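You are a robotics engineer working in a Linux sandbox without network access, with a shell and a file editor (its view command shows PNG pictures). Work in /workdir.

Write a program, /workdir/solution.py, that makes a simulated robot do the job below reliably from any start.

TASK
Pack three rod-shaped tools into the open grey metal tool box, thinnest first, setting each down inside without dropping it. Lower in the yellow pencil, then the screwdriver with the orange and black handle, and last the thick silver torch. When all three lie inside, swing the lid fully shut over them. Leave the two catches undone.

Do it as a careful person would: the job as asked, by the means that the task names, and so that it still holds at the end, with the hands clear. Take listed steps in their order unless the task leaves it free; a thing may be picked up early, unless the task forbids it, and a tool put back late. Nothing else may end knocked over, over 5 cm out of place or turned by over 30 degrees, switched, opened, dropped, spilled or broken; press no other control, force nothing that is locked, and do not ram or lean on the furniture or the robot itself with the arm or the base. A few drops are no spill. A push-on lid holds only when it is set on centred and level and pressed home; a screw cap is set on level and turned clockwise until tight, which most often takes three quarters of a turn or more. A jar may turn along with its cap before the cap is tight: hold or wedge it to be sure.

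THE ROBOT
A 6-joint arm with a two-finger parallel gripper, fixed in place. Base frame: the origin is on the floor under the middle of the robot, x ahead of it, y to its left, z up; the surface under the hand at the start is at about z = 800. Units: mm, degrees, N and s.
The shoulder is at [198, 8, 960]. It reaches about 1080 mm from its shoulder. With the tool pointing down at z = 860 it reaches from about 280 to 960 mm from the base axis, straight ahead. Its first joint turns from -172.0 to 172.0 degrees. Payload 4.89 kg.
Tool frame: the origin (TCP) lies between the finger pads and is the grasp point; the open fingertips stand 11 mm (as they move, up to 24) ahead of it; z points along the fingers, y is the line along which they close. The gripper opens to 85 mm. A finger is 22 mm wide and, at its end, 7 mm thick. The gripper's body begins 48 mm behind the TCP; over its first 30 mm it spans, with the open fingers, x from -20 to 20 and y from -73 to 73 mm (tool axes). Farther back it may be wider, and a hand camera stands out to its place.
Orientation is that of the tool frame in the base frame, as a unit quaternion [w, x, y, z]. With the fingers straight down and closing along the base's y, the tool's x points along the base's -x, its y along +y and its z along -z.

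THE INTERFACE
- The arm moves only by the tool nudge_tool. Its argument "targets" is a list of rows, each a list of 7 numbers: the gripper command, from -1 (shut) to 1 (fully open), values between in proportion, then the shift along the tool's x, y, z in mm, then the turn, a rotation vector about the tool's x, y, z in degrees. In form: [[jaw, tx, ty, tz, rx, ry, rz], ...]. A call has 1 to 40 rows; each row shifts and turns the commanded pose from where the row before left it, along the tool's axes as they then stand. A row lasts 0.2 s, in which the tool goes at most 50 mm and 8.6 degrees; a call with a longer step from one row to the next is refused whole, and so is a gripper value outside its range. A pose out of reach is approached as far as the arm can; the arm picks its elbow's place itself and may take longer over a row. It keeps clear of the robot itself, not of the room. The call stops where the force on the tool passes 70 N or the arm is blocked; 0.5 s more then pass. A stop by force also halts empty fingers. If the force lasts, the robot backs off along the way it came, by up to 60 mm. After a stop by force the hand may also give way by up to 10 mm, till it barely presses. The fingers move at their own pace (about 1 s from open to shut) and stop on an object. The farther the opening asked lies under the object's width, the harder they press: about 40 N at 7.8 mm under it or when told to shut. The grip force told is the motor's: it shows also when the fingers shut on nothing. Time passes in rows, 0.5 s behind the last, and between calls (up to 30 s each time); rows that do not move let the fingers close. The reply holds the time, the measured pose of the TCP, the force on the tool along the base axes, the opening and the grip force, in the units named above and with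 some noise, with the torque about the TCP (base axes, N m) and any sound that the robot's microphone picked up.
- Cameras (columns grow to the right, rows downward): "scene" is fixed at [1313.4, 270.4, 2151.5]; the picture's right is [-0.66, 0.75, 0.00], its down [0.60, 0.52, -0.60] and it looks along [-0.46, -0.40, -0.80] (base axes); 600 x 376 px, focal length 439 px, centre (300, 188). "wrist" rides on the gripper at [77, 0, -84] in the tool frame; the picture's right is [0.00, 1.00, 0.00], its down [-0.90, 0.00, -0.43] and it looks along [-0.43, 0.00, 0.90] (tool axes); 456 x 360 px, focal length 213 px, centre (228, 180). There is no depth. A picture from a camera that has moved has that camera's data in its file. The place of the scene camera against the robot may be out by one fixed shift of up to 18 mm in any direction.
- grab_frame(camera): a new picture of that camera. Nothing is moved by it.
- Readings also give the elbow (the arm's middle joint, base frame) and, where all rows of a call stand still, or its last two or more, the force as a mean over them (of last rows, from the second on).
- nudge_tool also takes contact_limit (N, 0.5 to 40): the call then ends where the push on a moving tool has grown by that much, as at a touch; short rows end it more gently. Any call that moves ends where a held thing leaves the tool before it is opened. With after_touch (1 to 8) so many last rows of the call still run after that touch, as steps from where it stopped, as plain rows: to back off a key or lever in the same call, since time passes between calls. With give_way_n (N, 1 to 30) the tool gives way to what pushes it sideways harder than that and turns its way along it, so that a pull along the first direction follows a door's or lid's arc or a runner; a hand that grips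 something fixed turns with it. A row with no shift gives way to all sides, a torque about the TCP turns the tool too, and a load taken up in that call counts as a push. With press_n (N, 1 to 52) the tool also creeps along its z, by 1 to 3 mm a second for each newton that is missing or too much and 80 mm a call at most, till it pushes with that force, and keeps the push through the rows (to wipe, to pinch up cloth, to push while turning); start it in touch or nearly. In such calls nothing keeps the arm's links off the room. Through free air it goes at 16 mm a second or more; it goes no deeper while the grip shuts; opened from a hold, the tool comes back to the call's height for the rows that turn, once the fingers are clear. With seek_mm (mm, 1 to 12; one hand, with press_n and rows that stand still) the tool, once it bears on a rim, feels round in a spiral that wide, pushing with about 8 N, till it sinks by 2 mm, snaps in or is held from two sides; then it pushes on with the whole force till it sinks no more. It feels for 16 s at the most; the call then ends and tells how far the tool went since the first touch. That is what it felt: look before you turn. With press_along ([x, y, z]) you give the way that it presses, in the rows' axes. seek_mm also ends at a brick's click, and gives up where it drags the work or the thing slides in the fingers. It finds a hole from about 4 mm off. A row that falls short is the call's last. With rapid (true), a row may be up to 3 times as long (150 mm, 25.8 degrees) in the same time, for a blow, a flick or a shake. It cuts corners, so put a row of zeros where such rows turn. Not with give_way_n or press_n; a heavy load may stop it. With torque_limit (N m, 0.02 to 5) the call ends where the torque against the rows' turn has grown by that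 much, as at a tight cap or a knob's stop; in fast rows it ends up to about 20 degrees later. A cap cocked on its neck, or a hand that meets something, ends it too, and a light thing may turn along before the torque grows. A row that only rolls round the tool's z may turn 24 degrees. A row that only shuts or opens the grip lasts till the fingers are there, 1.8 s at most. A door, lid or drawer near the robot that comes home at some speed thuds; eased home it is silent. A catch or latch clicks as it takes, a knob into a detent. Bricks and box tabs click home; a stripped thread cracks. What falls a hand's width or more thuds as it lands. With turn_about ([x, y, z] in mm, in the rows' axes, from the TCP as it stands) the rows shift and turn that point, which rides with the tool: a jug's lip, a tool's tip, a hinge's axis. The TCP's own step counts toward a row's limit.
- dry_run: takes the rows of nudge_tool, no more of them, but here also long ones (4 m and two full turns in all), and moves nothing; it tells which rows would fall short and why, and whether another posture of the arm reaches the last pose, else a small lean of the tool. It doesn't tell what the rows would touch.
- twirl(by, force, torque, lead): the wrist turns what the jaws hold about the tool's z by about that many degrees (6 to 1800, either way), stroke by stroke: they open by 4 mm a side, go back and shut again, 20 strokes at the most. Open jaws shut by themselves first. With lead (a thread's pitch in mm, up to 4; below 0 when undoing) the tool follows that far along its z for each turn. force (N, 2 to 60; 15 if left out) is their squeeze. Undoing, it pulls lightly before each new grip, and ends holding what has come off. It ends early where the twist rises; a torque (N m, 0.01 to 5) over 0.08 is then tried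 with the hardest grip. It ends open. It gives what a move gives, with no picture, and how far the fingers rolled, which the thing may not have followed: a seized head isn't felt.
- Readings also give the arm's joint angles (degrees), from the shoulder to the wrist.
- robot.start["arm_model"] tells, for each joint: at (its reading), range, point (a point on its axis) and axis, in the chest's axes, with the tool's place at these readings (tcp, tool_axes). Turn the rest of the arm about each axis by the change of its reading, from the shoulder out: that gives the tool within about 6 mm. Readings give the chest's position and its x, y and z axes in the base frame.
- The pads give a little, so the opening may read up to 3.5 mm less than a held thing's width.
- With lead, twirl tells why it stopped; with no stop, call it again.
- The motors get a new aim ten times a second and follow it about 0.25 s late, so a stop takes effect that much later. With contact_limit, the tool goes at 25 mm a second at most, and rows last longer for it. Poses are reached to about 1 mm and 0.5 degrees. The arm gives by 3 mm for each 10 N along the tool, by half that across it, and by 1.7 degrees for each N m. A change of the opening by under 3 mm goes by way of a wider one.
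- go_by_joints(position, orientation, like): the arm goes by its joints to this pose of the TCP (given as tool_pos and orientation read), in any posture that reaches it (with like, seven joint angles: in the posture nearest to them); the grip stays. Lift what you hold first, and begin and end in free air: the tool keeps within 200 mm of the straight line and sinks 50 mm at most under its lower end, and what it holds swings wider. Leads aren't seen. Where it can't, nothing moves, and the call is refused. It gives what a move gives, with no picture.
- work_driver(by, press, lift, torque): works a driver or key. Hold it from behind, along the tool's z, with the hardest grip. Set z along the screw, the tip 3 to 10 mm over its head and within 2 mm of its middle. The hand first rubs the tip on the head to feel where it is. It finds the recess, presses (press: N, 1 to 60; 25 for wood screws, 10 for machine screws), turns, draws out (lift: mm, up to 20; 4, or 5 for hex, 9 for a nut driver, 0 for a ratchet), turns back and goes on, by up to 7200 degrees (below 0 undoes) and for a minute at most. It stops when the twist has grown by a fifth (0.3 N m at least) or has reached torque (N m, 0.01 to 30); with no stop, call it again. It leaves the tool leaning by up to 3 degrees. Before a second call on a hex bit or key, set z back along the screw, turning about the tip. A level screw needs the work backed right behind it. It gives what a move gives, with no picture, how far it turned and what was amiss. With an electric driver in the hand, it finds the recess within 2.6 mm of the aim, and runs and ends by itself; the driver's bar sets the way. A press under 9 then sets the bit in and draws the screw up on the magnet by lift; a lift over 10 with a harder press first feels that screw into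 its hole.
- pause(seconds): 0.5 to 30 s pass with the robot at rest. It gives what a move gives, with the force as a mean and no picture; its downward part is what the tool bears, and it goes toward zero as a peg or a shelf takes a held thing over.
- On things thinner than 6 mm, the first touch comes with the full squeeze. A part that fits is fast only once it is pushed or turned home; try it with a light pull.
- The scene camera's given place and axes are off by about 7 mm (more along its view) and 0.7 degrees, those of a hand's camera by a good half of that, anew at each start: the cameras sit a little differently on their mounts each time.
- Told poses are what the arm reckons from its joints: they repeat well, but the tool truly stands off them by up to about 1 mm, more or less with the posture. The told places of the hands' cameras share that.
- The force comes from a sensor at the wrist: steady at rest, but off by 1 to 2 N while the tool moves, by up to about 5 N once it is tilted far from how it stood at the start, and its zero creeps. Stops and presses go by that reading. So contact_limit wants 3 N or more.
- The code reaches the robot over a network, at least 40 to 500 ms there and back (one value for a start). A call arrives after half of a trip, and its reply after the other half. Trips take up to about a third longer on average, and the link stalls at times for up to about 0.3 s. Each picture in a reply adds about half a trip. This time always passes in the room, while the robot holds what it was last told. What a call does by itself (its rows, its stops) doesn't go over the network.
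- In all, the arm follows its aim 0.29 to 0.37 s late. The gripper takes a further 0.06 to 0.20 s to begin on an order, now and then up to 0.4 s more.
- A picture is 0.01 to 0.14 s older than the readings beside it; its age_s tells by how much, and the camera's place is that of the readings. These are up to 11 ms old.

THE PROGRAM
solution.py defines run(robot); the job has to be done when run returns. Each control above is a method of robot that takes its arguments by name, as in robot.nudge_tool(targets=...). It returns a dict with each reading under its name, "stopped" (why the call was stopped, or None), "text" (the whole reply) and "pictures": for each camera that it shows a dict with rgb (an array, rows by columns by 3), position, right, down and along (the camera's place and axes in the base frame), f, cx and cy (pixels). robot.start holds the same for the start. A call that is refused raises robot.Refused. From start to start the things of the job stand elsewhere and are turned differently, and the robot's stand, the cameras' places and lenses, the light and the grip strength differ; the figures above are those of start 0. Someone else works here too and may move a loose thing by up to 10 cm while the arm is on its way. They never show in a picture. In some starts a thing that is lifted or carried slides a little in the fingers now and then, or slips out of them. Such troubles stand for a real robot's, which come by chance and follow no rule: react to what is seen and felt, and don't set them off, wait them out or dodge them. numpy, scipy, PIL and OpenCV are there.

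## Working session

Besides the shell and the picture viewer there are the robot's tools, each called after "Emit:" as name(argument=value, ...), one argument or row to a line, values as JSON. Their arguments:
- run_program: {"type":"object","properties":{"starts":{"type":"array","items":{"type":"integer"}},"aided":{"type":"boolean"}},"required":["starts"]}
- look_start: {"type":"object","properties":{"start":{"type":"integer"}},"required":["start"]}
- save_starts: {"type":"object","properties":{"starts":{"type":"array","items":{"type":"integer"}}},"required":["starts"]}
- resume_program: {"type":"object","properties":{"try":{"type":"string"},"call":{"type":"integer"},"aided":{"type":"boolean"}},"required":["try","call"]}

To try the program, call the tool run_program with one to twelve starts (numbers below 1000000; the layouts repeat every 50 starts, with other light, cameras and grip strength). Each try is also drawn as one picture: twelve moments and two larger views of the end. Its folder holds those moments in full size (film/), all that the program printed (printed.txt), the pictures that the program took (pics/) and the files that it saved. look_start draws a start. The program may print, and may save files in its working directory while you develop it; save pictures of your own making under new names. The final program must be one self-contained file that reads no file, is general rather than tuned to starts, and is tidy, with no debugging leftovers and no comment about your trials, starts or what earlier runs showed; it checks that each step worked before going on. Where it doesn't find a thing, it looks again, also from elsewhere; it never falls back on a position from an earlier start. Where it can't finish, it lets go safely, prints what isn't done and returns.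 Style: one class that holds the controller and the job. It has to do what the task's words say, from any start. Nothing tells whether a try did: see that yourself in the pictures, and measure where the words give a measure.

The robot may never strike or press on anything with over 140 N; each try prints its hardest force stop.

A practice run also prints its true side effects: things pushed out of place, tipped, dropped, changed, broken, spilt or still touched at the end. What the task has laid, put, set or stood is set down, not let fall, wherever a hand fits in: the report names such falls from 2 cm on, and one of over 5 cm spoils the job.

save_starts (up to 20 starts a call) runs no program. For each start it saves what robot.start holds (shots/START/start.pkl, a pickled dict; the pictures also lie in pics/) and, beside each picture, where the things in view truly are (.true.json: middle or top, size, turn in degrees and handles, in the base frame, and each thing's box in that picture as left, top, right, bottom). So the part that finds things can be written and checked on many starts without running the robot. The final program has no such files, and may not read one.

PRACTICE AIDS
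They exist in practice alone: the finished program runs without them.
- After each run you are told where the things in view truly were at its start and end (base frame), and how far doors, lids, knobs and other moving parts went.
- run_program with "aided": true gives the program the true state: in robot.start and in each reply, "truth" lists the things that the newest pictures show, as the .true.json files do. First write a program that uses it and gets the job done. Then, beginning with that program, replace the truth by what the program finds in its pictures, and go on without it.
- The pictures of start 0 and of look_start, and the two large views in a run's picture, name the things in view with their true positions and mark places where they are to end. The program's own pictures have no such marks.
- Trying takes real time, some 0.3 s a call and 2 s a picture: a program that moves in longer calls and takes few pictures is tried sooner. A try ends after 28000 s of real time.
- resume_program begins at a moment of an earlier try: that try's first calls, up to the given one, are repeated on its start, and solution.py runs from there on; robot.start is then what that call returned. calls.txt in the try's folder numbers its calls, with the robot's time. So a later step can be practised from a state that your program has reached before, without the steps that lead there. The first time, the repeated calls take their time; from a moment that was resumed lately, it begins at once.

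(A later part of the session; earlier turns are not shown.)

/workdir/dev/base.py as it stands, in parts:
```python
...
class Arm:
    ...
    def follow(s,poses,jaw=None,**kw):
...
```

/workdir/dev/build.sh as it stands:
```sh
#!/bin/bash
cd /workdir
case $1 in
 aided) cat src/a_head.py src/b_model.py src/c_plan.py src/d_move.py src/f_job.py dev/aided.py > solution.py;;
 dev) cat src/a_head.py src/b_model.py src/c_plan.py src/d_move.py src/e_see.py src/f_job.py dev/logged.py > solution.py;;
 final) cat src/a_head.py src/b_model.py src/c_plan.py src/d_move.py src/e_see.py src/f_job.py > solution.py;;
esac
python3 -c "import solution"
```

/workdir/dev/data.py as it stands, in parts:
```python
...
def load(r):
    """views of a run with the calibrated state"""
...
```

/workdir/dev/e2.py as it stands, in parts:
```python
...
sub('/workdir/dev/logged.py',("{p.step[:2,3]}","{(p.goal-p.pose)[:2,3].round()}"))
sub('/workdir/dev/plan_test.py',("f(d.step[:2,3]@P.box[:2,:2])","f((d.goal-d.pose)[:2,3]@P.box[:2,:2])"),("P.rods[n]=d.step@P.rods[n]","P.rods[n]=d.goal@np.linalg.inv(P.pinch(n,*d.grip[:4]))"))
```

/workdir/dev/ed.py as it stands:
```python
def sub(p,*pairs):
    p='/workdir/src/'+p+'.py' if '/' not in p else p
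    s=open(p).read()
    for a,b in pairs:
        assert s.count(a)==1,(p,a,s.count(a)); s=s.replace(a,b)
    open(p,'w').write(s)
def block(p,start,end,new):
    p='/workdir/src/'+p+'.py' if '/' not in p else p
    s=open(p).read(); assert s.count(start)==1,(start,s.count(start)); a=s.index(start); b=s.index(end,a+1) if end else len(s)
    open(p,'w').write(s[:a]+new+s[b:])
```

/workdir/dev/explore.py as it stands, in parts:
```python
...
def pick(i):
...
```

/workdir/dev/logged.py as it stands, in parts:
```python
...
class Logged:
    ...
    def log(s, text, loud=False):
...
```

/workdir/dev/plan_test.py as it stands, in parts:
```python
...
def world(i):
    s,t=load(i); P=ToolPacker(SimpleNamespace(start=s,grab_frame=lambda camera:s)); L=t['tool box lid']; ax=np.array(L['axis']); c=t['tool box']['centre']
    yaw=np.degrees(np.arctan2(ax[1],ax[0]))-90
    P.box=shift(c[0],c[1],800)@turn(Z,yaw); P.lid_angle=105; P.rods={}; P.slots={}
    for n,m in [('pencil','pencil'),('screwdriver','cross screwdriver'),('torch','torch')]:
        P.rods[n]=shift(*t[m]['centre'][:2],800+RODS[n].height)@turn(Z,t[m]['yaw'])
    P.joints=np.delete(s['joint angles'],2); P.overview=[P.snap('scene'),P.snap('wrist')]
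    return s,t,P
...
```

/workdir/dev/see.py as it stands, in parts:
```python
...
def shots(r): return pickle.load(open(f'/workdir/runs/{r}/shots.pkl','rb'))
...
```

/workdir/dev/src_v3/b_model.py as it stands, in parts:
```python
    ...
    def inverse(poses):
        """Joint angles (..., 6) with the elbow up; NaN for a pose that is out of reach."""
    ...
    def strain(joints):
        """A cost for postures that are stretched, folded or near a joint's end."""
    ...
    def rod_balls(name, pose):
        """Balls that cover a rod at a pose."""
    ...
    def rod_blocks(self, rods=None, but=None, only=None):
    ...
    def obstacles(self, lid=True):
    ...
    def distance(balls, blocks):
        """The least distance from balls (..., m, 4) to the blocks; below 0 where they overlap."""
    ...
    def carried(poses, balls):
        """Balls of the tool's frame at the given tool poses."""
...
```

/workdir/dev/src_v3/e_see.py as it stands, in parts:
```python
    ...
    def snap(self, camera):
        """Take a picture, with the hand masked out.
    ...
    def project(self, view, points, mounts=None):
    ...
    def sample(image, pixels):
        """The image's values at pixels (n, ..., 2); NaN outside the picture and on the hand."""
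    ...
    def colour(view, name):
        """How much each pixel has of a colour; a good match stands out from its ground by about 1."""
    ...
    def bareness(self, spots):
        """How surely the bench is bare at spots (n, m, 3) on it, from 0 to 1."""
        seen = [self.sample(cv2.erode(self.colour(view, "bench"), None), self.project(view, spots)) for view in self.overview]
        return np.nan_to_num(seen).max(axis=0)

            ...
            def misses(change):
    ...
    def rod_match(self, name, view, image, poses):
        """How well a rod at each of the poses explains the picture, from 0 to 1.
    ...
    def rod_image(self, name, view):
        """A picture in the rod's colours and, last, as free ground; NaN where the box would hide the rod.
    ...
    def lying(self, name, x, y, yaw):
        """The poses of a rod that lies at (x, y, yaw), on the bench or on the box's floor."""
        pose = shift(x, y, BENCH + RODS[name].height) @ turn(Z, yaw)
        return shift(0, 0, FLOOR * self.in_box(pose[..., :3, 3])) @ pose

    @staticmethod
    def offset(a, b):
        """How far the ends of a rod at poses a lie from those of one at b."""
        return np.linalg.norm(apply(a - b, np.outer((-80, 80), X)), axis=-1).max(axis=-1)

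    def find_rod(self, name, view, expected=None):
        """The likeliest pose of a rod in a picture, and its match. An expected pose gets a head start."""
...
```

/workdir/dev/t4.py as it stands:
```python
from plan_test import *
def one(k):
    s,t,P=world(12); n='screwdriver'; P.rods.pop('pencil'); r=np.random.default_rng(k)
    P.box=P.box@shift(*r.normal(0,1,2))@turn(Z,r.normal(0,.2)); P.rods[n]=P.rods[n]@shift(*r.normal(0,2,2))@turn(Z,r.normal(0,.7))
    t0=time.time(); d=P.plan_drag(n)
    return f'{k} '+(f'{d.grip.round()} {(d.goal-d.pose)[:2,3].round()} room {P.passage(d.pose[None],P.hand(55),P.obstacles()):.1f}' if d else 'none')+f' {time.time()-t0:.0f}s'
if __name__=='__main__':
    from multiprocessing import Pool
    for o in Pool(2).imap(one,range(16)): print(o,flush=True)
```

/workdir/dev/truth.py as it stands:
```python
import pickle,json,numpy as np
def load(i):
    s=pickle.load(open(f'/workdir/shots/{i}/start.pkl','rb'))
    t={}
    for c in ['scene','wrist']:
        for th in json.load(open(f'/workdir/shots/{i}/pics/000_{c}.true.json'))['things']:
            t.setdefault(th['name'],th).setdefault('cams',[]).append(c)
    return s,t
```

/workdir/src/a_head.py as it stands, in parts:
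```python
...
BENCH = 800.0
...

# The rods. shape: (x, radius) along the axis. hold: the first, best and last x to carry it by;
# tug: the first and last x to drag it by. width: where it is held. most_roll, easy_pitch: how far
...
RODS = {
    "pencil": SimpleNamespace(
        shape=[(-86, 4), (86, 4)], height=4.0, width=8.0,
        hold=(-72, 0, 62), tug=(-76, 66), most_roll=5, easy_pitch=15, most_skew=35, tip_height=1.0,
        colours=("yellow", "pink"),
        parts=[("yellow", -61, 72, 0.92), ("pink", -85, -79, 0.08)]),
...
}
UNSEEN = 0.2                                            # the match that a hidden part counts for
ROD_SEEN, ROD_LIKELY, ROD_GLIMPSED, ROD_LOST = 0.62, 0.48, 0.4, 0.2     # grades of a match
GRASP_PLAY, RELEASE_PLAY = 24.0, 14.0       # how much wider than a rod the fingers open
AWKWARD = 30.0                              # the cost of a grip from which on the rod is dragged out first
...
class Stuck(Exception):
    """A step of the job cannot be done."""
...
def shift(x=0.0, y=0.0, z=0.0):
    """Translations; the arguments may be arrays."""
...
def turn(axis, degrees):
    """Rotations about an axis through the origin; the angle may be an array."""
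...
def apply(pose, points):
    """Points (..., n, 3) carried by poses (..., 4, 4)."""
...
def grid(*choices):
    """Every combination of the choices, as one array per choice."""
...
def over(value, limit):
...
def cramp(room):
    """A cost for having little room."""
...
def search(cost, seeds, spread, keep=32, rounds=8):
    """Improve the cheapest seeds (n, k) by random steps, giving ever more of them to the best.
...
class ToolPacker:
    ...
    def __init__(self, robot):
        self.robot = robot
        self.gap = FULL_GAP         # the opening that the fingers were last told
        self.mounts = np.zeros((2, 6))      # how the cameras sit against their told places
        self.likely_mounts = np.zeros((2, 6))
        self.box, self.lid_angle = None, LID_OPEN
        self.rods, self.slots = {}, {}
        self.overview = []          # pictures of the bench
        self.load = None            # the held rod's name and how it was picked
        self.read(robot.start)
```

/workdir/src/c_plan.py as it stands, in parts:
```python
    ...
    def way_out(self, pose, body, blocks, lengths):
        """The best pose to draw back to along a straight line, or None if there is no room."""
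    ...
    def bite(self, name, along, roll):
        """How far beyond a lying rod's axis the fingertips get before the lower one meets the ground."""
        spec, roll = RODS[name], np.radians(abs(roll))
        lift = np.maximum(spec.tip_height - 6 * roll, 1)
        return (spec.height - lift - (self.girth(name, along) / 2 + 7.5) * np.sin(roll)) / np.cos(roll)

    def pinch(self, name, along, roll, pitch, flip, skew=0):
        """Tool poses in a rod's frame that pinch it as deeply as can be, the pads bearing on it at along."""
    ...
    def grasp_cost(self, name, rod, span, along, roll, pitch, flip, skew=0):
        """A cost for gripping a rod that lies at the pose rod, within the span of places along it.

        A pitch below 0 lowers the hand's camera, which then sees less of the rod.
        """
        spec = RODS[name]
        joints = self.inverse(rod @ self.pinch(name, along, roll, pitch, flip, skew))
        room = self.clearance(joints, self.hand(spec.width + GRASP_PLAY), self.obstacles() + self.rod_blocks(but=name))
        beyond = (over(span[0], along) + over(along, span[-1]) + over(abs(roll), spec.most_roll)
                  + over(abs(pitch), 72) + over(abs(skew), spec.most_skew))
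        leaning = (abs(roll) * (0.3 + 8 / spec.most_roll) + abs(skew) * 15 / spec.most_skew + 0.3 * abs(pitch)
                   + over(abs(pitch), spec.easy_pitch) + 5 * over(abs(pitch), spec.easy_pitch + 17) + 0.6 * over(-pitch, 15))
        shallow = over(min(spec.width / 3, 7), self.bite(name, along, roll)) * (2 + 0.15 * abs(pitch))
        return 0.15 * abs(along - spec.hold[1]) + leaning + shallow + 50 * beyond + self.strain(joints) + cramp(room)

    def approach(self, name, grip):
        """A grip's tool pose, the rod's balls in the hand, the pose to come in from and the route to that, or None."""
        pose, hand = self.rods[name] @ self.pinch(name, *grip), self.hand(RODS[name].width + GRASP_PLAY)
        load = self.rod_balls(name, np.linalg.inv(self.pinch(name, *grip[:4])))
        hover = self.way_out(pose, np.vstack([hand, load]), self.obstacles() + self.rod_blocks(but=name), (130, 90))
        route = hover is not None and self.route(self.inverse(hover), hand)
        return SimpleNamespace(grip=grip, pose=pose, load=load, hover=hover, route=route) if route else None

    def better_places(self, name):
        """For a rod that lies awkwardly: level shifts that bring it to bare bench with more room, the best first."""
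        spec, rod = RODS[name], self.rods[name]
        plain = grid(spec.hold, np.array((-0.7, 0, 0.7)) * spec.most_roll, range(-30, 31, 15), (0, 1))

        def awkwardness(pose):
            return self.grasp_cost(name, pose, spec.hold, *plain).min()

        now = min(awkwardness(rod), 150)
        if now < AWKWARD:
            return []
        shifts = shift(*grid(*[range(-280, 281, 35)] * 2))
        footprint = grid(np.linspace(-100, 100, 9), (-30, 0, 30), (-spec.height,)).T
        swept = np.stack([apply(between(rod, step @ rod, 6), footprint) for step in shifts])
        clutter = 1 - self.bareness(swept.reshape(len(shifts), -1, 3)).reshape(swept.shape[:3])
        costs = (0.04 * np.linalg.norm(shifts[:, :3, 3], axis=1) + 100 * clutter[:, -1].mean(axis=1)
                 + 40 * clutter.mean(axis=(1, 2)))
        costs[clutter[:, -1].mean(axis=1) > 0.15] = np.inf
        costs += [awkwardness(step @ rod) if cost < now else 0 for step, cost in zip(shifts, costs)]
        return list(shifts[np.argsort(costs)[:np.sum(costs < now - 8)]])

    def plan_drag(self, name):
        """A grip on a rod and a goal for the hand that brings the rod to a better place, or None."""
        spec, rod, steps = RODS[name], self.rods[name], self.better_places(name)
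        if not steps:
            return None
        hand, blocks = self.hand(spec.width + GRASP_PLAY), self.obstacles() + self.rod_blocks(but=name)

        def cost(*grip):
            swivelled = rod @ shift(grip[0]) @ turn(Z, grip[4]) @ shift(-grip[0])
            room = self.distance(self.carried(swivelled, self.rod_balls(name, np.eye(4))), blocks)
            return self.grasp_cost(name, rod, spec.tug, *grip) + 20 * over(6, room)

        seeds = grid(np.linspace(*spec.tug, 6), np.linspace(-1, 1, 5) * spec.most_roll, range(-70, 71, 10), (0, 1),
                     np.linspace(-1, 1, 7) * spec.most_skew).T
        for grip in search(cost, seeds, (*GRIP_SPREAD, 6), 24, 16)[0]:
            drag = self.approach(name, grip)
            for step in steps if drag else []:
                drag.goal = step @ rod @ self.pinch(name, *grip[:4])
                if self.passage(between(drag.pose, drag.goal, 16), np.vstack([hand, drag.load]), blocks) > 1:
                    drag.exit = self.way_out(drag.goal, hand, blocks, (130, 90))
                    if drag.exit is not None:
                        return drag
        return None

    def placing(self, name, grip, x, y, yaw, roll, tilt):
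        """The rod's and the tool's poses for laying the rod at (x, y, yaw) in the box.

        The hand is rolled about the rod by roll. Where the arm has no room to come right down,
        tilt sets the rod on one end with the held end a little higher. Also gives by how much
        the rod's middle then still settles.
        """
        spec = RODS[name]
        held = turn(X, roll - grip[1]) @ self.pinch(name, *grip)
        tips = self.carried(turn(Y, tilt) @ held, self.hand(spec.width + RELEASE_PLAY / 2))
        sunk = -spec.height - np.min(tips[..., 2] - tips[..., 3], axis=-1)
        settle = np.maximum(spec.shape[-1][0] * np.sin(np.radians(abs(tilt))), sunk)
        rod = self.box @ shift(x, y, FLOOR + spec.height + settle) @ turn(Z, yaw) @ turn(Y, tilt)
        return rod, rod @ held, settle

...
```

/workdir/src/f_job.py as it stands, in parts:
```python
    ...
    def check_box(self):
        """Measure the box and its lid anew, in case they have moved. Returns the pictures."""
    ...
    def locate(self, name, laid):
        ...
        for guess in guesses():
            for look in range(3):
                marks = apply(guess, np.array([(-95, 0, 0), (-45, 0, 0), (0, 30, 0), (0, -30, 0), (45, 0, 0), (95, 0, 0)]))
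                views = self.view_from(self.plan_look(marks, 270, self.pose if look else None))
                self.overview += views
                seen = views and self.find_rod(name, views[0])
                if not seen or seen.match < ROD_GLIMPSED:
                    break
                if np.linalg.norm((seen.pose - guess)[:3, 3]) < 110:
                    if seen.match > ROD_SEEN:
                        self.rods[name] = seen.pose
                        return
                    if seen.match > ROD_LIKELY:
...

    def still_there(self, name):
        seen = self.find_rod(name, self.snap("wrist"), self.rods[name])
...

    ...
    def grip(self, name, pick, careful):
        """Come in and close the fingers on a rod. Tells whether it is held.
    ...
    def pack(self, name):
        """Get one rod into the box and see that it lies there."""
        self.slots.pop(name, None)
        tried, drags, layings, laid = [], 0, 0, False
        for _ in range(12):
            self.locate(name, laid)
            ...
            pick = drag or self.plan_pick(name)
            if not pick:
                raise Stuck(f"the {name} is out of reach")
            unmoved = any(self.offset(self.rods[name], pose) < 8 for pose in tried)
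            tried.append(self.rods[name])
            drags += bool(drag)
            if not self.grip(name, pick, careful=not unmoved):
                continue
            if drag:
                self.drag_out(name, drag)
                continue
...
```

View /workdir/dev/v.png

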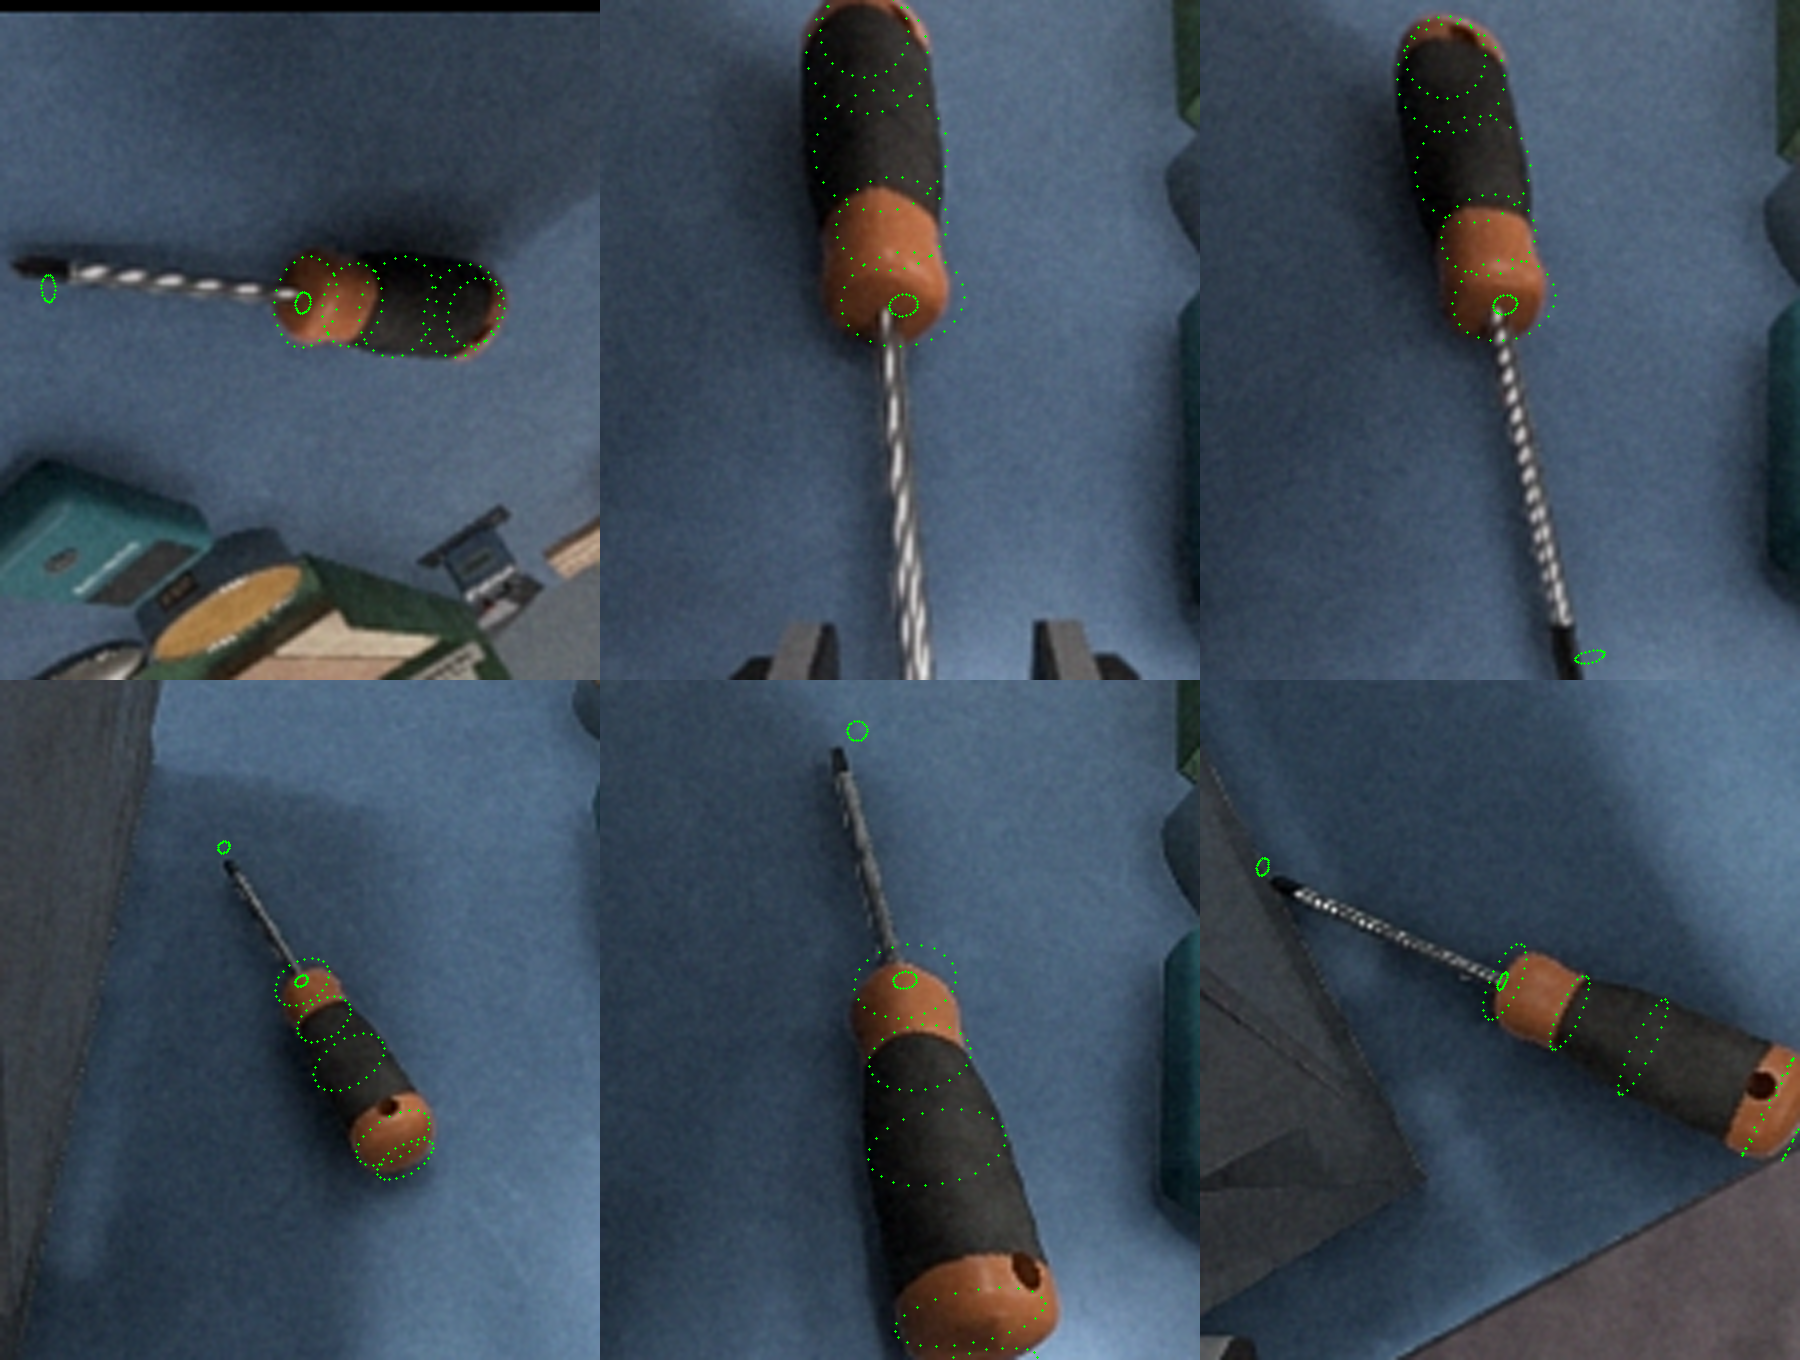

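```bash
cd /workdir/dev; cat > slope.py <<'EOF'
import glob,re,pickle,sys
from plan_test import *
NAMES = {'pencil': 'pencil', 'screwdriver': 'cross screwdriver', 'torch': 'torch'}
s,t,P=world(12); name=sys.argv[1]; H=RODS[name].height
dz,sl=grid(np.arange(-6,3.1,1),np.arange(-2,6.1,.5)); tot={}
for r in sorted(glob.glob('/workdir/runs/01[6-9]_*')+glob.glob('/workdir/runs/02[0-3]_*')):
    try: S=pickle.load(open(r+'/shots.pkl','rb'))
    except Exception: continue
    for l in open(r+'/log.txt'):
        m=re.search(r'find (\w+) shot(\d+) (locate|still_there) m([\d.]+) \[\s*(\S+)\s+(\S+?)\s*\].*err (\d+) z(\d+)',l)
        if not m or m[1]!=name or float(m[4])<0.6 or int(m[7])>20: continue
        sh=S[int(m[2])]; tr=sh['truth'][NAMES[name]]; c=np.array(tr['centre']); v=c-np.array(sh['pic']['position'])
        if np.hypot(*v[:2])/-v[2]<float(sys.argv[2]): continue
        P.robot=SimpleNamespace(grab_frame=lambda camera:{'pictures':{camera:sh['pic']}}); P.pose=sh['tool']; P.opening=sh['opening']; P.mounts=sh['mounts']; P.box=sh['box']
        view=P.snap('wrist'); im,_=P.rod_image(name,view)
        mt=P.rod_match(name,view,im,shift(c[0],c[1],800+H+dz)@turn(Z,tr['yaw'])@turn(Y,sl))
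        tot.setdefault(tr['tilt']>5,[]).append(mt)
for k,T in tot.items():
    M=np.mean(T,axis=0); i=M.argmax(); print('rolled' if k else 'as laid',len(T),'best dz',dz[i],'slope',sl[i],M[i].round(2),'level',M[(dz==0)&(sl==0)].round(2))
    print(M.reshape(10,-1)[:,::2].round(2))
EOF
OMP_NUM_THREADS=1 python3 slope.py screwdriver 0.7;  OMP_NUM_THREADS=1 python3 slope.py torch 0.3
```

```text
as laid 62 best dz -5.0 slope 2.0 0.7 level [0.64]
[[0.61 0.63 0.65 0.67 0.69 0.69 0.68 0.65 0.61]
 [0.62 0.65 0.67 0.69 0.7  0.69 0.67 0.64 0.58]
 [0.63 0.65 0.67 0.7  0.7  0.69 0.66 0.6  0.55]
 [0.63 0.66 0.68 0.69 0.69 0.67 0.62 0.57 0.52]
 [0.63 0.66 0.68 0.68 0.66 0.63 0.58 0.53 0.49]
 [0.63 0.66 0.67 0.66 0.63 0.58 0.54 0.5  0.47]
 [0.63 0.65 0.64 0.62 0.58 0.54 0.5  0.47 0.44]
 [0.62 0.63 0.61 0.58 0.53 0.49 0.46 0.44 0.41]
 [0.6  0.59 0.57 0.52 0.48 0.45 0.43 0.41 0.38]
 [0.57 0.54 0.51 0.47 0.44 0.42 0.4  0.37 0.35]]
rolled 17 best dz -4.0 slope 2.0 0.68 level [0.64]
[[0.48 0.54 0.59 0.62 0.64 0.65 0.63 0.6  0.55]
 [0.52 0.57 0.62 0.65 0.67 0.66 0.64 0.59 0.54]
 [0.55 0.59 0.63 0.67 0.68 0.66 0.62 0.57 0.53]
 [0.58 0.61 0.64 0.67 0.68 0.65 0.6  0.55 0.5 ]
 [0.6  0.63 0.66 0.67 0.65 0.61 0.57 0.52 0.46]
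 [0.61 0.64 0.67 0.66 0.61 0.57 0.53 0.47 0.42]
 [0.6  0.63 0.64 0.61 0.56 0.53 0.48 0.43 0.4 ]
 [0.59 0.61 0.59 0.54 0.51 0.46 0.42 0.39 0.36]
 [0.57 0.56 0.52 0.48 0.44 0.4  0.37 0.35 0.33]
 [0.54 0.51 0.46 0.43 0.38 0.35 0.33 0.31 0.29]]
as laid 11 best dz 3.0 slope -1.5 0.54 level [0.51]
[[0.48 0.49 0.5  0.5  0.5  0.49 0.48 0.47 0.47]
 [0.5  0.5  0.49 0.5  0.5  0.49 0.49 0.48 0.47]
 [0.51 0.51 0.5  0.49 0.5  0.49 0.49 0.49 0.48]
 [0.52 0.51 0.51 0.5  0.5  0.5  0.49 0.49 0.49]
 [0.52 0.52 0.51 0.5  0.5  0.5  0.5  0.49 0.49]
 [0.51 0.52 0.51 0.5  0.5  0.5  0.5  0.5  0.5 ]
 [0.51 0.51 0.51 0.51 0.5  0.5  0.5  0.5  0.5 ]
 [0.52 0.52 0.51 0.51 0.51 0.5  0.5  0.5  0.51]
 [0.53 0.52 0.52 0.52 0.52 0.51 0.51 0.5  0.5 ]
 [0.54 0.54 0.53 0.53 0.52 0.52 0.52 0.51 0.5 ]]
rolled 1 best dz 3.0 slope -2.0 0.35 level [0.34]
[[0.32 0.31 0.31 0.31 0.31 0.32 0.33 0.32 0.33]
 [0.32 0.31 0.31 0.31 0.31 0.32 0.32 0.32 0.31]
 [0.32 0.31 0.31 0.31 0.31 0.31 0.31 0.3  0.3 ]
 [0.32 0.32 0.31 0.31 0.29 0.3  0.3  0.3  0.31]
 [0.33 0.33 0.32 0.31 0.3  0.31 0.31 0.31 0.32]
 [0.34 0.34 0.33 0.33 0.31 0.31 0.31 0.32 0.32]
 [0.35 0.34 0.34 0.34 0.32 0.32 0.32 0.32 0.32]
 [0.34 0.34 0.35 0.33 0.32 0.32 0.32 0.32 0.31]
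 [0.34 0.34 0.34 0.34 0.33 0.33 0.32 0.31 0.31]
 [0.35 0.34 0.35 0.34 0.33 0.33 0.33 0.32 0.32]]
```

```bash
cd /workdir/dev; cat > /tmp/e3.py <<'EOF'
import sys; sys.path.insert(0,'/workdir/dev')
from ed import *
block('a_head','# The rods. shape:','UNSEEN =','''# The rods. shape: (x, radius) along the axis. height, droop: how high the middle of the axis lies
# and how it slopes. width: where it is held. hold: the first, best and last x to carry it by.
# tug: the first and last x to drag it by. most_roll, easy_pitch: how far the hand may lean across
# and along it. most_skew: how far the closing fingers may swivel it. tip_height: what the fingertips
# keep from the ground. parts: (colour, first x, last x, weight in the match).
RODS = {
    "pencil": SimpleNamespace(
        shape=[(-86, 4), (86, 4)], height=4.0, droop=0.0, width=8.0,
        hold=(-72, 0, 62), tug=(-76, 66), most_roll=5, easy_pitch=15, most_skew=35, tip_height=1.0,
        colours=("yellow", "pink"),
        parts=[("yellow", -61, 72, 0.92), ("pink", -85, -79, 0.08)]),
    "screwdriver": SimpleNamespace(
        shape=[(-103, 12), (-92, 16), (-50, 16), (-24, 12.5), (0, 13), (1, 3), (99, 3)],
        height=12.5, droop=2.3, width=31.0,
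        hold=(-74, -48, -20), tug=(-82, 91), most_roll=32, easy_pitch=30, most_skew=15, tip_height=3.0,
        colours=("orange", "black", "steel"),
        parts=[("orange", -20, -4, 0.35), ("orange", -98, -91, 0.2), ("black", -82, -30, 0.3), ("steel", 12, 82, 0.15)]),
    "torch": SimpleNamespace(
        shape=[(-84, 14), (24, 14), (47, 21), (86, 21)], height=21.5, droop=0.0, width=29.0,
        hold=(-50, -20, 5), tug=(-70, 5), most_roll=28, easy_pitch=30, most_skew=15, tip_height=4.0,
        colours=("steel", "relief"),
        parts=[("steel", -78, -10, 0.3), ("steel", 26, 76, 0.3), ("relief", -78, 10, 0.2), ("relief", 26, 68, 0.2)]),
}
''')
sub('a_head',("""        self.load = None            # the held""","""        self.misses = []            # tool poses at which a grip has failed
        self.load = None            # the held"""),
("GRASP_PLAY, RELEASE_PLAY =","ROD_STRAY = 110.0                           # how far from a guess a rod is still taken to be that one\nGRASP_PLAY, RELEASE_PLAY ="))
sub('c_plan',
("""        lift = np.maximum(spec.tip_height - 6 * roll, 1)
        return (spec.height - lift - (self""","""        height = spec.height - along * np.radians(spec.droop) - np.maximum(spec.tip_height - 6 * roll, 1)
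        return (height - (self"""),
("""        joints = self.inverse(rod @ self.pinch(name, along, roll, pitch, flip, skew))
""","""        poses = rod @ self.pinch(name, along, roll, pitch, flip, skew)
        joints = self.inverse(poses)
"""),
("""        return 0.15 * abs(along - spec.hold[1]) + leaning + shallow + 50 * beyond + self.strain(joints) + cramp(room)
""","""        missed = sum(over(35, self.offset(poses, miss, Z)) for miss in self.misses)
        return 0.15 * abs(along - spec.hold[1]) + leaning + shallow + missed + 50 * beyond + self.strain(joints) + cramp(room)
"""),
("""        costs[clutter[:, -1]""","""        costs += 0.5 * over(30, self.distance(self.carried(shifts, self.rod_balls(name, rod)), self.obstacles()))
        costs[clutter[:, -1]"""),
("clutter = 1 - self.bareness(swept.reshape(len(shifts), -1, 3)).reshape(swept.shape[:3])","clutter = 1 - self.bareness(swept.reshape(len(shifts), -1, 3)).reshape(swept.shape[:3])"),
("np.vstack([hand, drag.load]), blocks) > 1:","drag.body, blocks) > 1:"),
("tips = self.carried(turn(Y, tilt) @ held,","tips = self.carried(turn(Y, tilt + spec.droop) @ held,"),
("@ turn(Z, yaw) @ turn(Y, tilt)\n","@ turn(Z, yaw) @ turn(Y, tilt + spec.droop)\n"))
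block('c_plan','    def approach(','    def better_places','''    def approach(self, name, grip):
        """A grip's tool pose, the pose to come in from and the route to that, or None.

        Also gives the rod's balls in the hand (load), and with the hand's those that touch nothing yet (body).
        """
        pose, hand = self.rods[name] @ self.pinch(name, *grip), self.hand(RODS[name].width + GRASP_PLAY)
        blocks = self.obstacles() + self.rod_blocks(but=name)
        load = self.rod_balls(name, np.linalg.inv(self.pinch(name, *grip[:4])))
        body = np.vstack([hand, load[self.distance(self.carried(pose, load)[:, None], blocks) > 4]])
        hover = self.way_out(pose, body, blocks, (130, 90))
        route = hover is not None and self.route(self.inverse(hover), hand)
        return SimpleNamespace(grip=grip, pose=pose, load=load, body=body, hover=hover, route=route) if route else None

''')
sub('e_see',
("pose = shift(x, y, BENCH + RODS[name].height) @ turn(Z, yaw)\n","pose = shift(x, y, BENCH + RODS[name].height) @ turn(Z, yaw) @ turn(Y, RODS[name].droop)\n"),
('''    def offset(a, b):
        """How far the ends of a rod at poses a lie from those of one at b."""
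        return np.linalg.norm(apply(a - b, np.outer((-80, 80), X)), axis=-1).max(axis=-1)''',
'''    def offset(a, b, axis=X):
        """How far the ends of a rod at poses a lie from those of one at b."""
        return np.linalg.norm(apply(a - b, np.outer((-80, 80), axis)), axis=-1).max(axis=-1)'''),
("return np.nan_to_num(seen).max(axis=0)","return np.clip(np.nan_to_num(seen), 0, 1).max(axis=0)"))
sub('f_job',
("""                if np.linalg.norm((seen.pose - guess)[:3, 3]) < 110:
                    if seen.match > ROD_SEEN:
                        self.rods[name] = seen.pose
""","""                if np.linalg.norm((seen.pose - guess)[:3, 3]) < ROD_STRAY:
                    if seen.match > ROD_SEEN:
                        self.rods[name] = seen.pose
                        self.follow(self.rods.keys() - {name}, views[0])
"""),
("""    def still_there(""",'''    def follow(self, names, view):
        """Take over the poses of those of the rods that a picture shows clearly."""
        for name in names:
            seen = self.find_rod(name, view)
            if seen.match > ROD_SEEN and np.linalg.norm((seen.pose - self.rods[name])[:3, 3]) < ROD_STRAY:
                self.rods[name] = seen.pose

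    def still_there('''),
("""            if not self.grip(name, pick, careful=not unmoved):
                continue
""","""            if not self.grip(name, pick, careful=not unmoved):
                self.misses.append(pick.pose)
                continue
"""),
("""        self.slots.pop(name, None)
""","""        self.slots.pop(name, None)
        self.misses = []
"""))
sub('/workdir/dev/plan_test.py',("shift(*t[m]['centre'][:2],800+RODS[n].height)@turn(Z,t[m]['yaw'])","P.lying(n,*t[m]['centre'][:2],t[m]['yaw'])"))
EOF
python3 /tmp/e3.py; OMP_NUM_THREADS=1 python3 t4.py; grep -n "overflow" -r ../runs/023_start264/printed.txt
```

```text
0 [91.  8. 59.  1. -1.] [-210.  -35.] room 5.1 4s
1 [91. 15. 59.  1.  3.] [-210.  -34.] room 5.0 2s
2 [91. 19. 63.  1. -0.] [-245.  -35.] room 5.0 1s
3 none 16s
4 [91. 11. 57.  1. -0.] [-210.  -35.] room 5.2 3s
5 [91. 18. 58.  1.  5.] [-210.  -34.] room 5.0 1s
6 [91. 12. 58.  1.  0.] [-210.  -35.] room 5.0 1s
7 [91.  7. 60.  1. -0.] [-210.  -35.] room 5.2 1s
8 [91.  7. 60.  1. -1.] [-210.  -35.] room 5.1 1s
9 [91. 14. 58.  1.  2.] [-210.  -34.] room 5.1 2s
10 [91. 15. 58.  1.  3.] [-210.  -34.] room 5.3 3s
11 [91.  9. 58.  1. -0.] [-210.  -35.] room 5.0 4s
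12 [91.  7. 58.  1. -1.] [-210.  -35.] room 5.3 4s
13 [91. 16. 60.  1.  3.] [-210.  -34.] room 5.0 2s
14 [91. 12. 65.  1. -0.] [-210.  -35.] room 5.0 1s
15 [91. 17. 59.  1.  4.] [-210.  -34.] room 5.0 1s
3:solution.py:464: RuntimeWarning: overflow encountered in multiply
```

```bash
cd /workdir/dev; cat > /tmp/e4.py <<'EOF'
import sys; sys.path.insert(0,'/workdir/dev')
from ed import *
sub('e_see',
("""        seen = [self.sample(cv2.erode(self.colour(view, "bench"), None), self.project(view, spots)) for view in self.overview]
        return np.clip(np.nan_to_num(seen), 0, 1).max(axis=0)""",
"""        seen = [self.sample(cv2.erode(np.nan_to_num(self.colour(view, "bench")), None), self.project(view, spots))
                for view in self.overview]
        return np.nan_to_num(seen).max(axis=0)"""))
sub('f_job',
("tried, drags, layings, laid = [], 0, 0, False","tried, drags, layings, planless, laid = [], 0, 0, 0, False"),
("""            if not pick:
                raise Stuck(f"the {name} is out of reach")
""","""            if not pick:
                planless += 1
                if planless == 3:
                    raise Stuck(f"the {name} is out of reach")
                self.check_box()
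                continue
"""))
EOF
python3 /tmp/e4.py; cd /workdir; dev/build.sh dev; cd dev; OMP_NUM_THREADS=1 timeout 570 python3 plan_test.py 2>&1 | tail -60
```

```text
 0 | 0,0,0> | -47,0,0> | -20,0,0> 17s
 1 | -4,0,1> | -49,0,0> | -20,0,0> 18s
 2 | -3,0,13> | -52,2,-4> | -19,0,7> 19s
 3 | -3,0,22> L3 | -23,0,29> | -12,27,40> 17s
 4 | -5,0,-9> | -35,0,-20> | -20,0,0> 17s
 5 | DRAG(66,0,-30,0,-26 by 50,115) 3,0,13> | -48,0,-8> | -15,0,0> 24s
 6 | -8,0,1> | -47,0,0> | -19,0,0> 21s
 7 | 9,0,13> | -46,-3,-13> | -20,0,0> 20s
 8 | 61,0,29> L25 r3 | -73,-20,3> L23 r5 s-11 | -48,27,24> L24 r5 s-14 17s
 9 | 8,0,-4> | -48,0,-11> | -20,0,0> 16s
10 | 12,0,1> | -46,0,0> | -19,0,0> 20s
11 | -1,0,28> r10 | -23,4,29> | -21,0,23> 17s
12 | 1,0,3> | DRAG(90,9,58,1,0 by 35,-210) -20,2,31> | -20,0,0> 19s
13 | 0,0,0> | -47,7,-8> | -20,0,0> 19s
14 | 1,0,0> | DRAG(-82,-32,-40,1,5 by 68,-139) -74,-19,12> | -19,0,0> 46s
15 | DRAG(65,0,21,1,0 by 49,99) 7,0,12> | -47,0,0> | -20,0,0> 21s
16 | -9,0,7> | -47,0,0> | -20,0,0> 18s
17 | 0,0,-6> | -47,22,0> | -21,0,0> 19s
18 | 10,0,-12> | -47,0,0> | -20,0,0> 21s
19 | -4,0,0> | -48,0,-1> | -17,0,1> 24s
20 | 61,0,-3> L15 r5 | DRAG(12,-7,-13,0,0 by 73,27) -42,-13,-16> L8 r6 s2 | -20,10,22> r5 21s
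21 | DRAG(-40,0,-15,1,-29 by 48,-9) 0,0,14> | -48,0,12> | -20,0,0> 23s
22 | 5,0,9> | -47,0,0> | -20,0,0> 23s
23 | DRAG(0,1,-21,0,-35 by 59,50) 49,1,-3> | -21,0,-24> | -19,0,14> 23s
24 | -4,0,9> | -50,0,0> | -20,0,0> 16s
25 | -5,0,2> | -48,0,0> | -20,0,0> 16s
26 | 0,0,3> L3 | -37,0,-16> | -20,0,0> 17s
27 | 0,0,-9> | -46,0,0> | -46,0,29> 21s
28 | 7,0,10> | -47,1,0> | -10,0,-15> 21s
29 | -59,0,0> | -47,1,-14> | -19,0,0> 21s
30 | 59,0,9> | -48,0,0> | -19,0,0> 24s
31 | 0,0,10> | -45,0,21> | -18,0,8> 21s
32 | -16,0,0> | -47,0,0> | -20,0,0> 25s
33 | 0,0,10> | -48,0,16> | -19,0,0> 19s
34 | -41,0,-2> | -47,0,0> | -19,0,0> 19s
35 | 0,0,0> | -47,0,0> | -20,0,0> 16s
36 | 15,0,2> | -47,0,0> | -20,0,0> 19s
37 | -1,0,-1> | DRAG(16,-23,0,1,0 by -70,105) -48,0,-6> | -19,0,0> 17s
38 | 60,0,-8> L18 r5 | -66,4,-27> L15 r7 | -49,7,10> L11 r7 18s
39 | 16,0,5> | -48,8,0> | -20,0,0> 18s
40 | 50,0,12> | -48,0,0> | -19,0,0> 21s
41 | -57,0,5> | -48,0,0> | -20,0,0> 21s
42 | 9,0,8> | -47,0,10> | -19,0,0> 21s
43 | DRAG(-4,2,-14,0,-34 by 69,0) 10,0,-15> | -47,0,0> | -19,0,-6> 22s
44 | -63,0,0> | -43,0,0> | -19,0,0> 17s
45 | 4,0,5> | -47,0,0> | -19,0,0> 16s
46 | 0,0,9> | -48,-3,0> | -19,0,0> 18s
47 | -20,0,5> | -48,0,0> | -15,0,-1> 21s
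48 | -69,0,18> | -47,0,0> | -20,0,0> 19s
49 | -53,0,-27> L15 r6 | -72,17,-6> L15 r5 | -30,-11,23> L10 r7 s-0 20s
```

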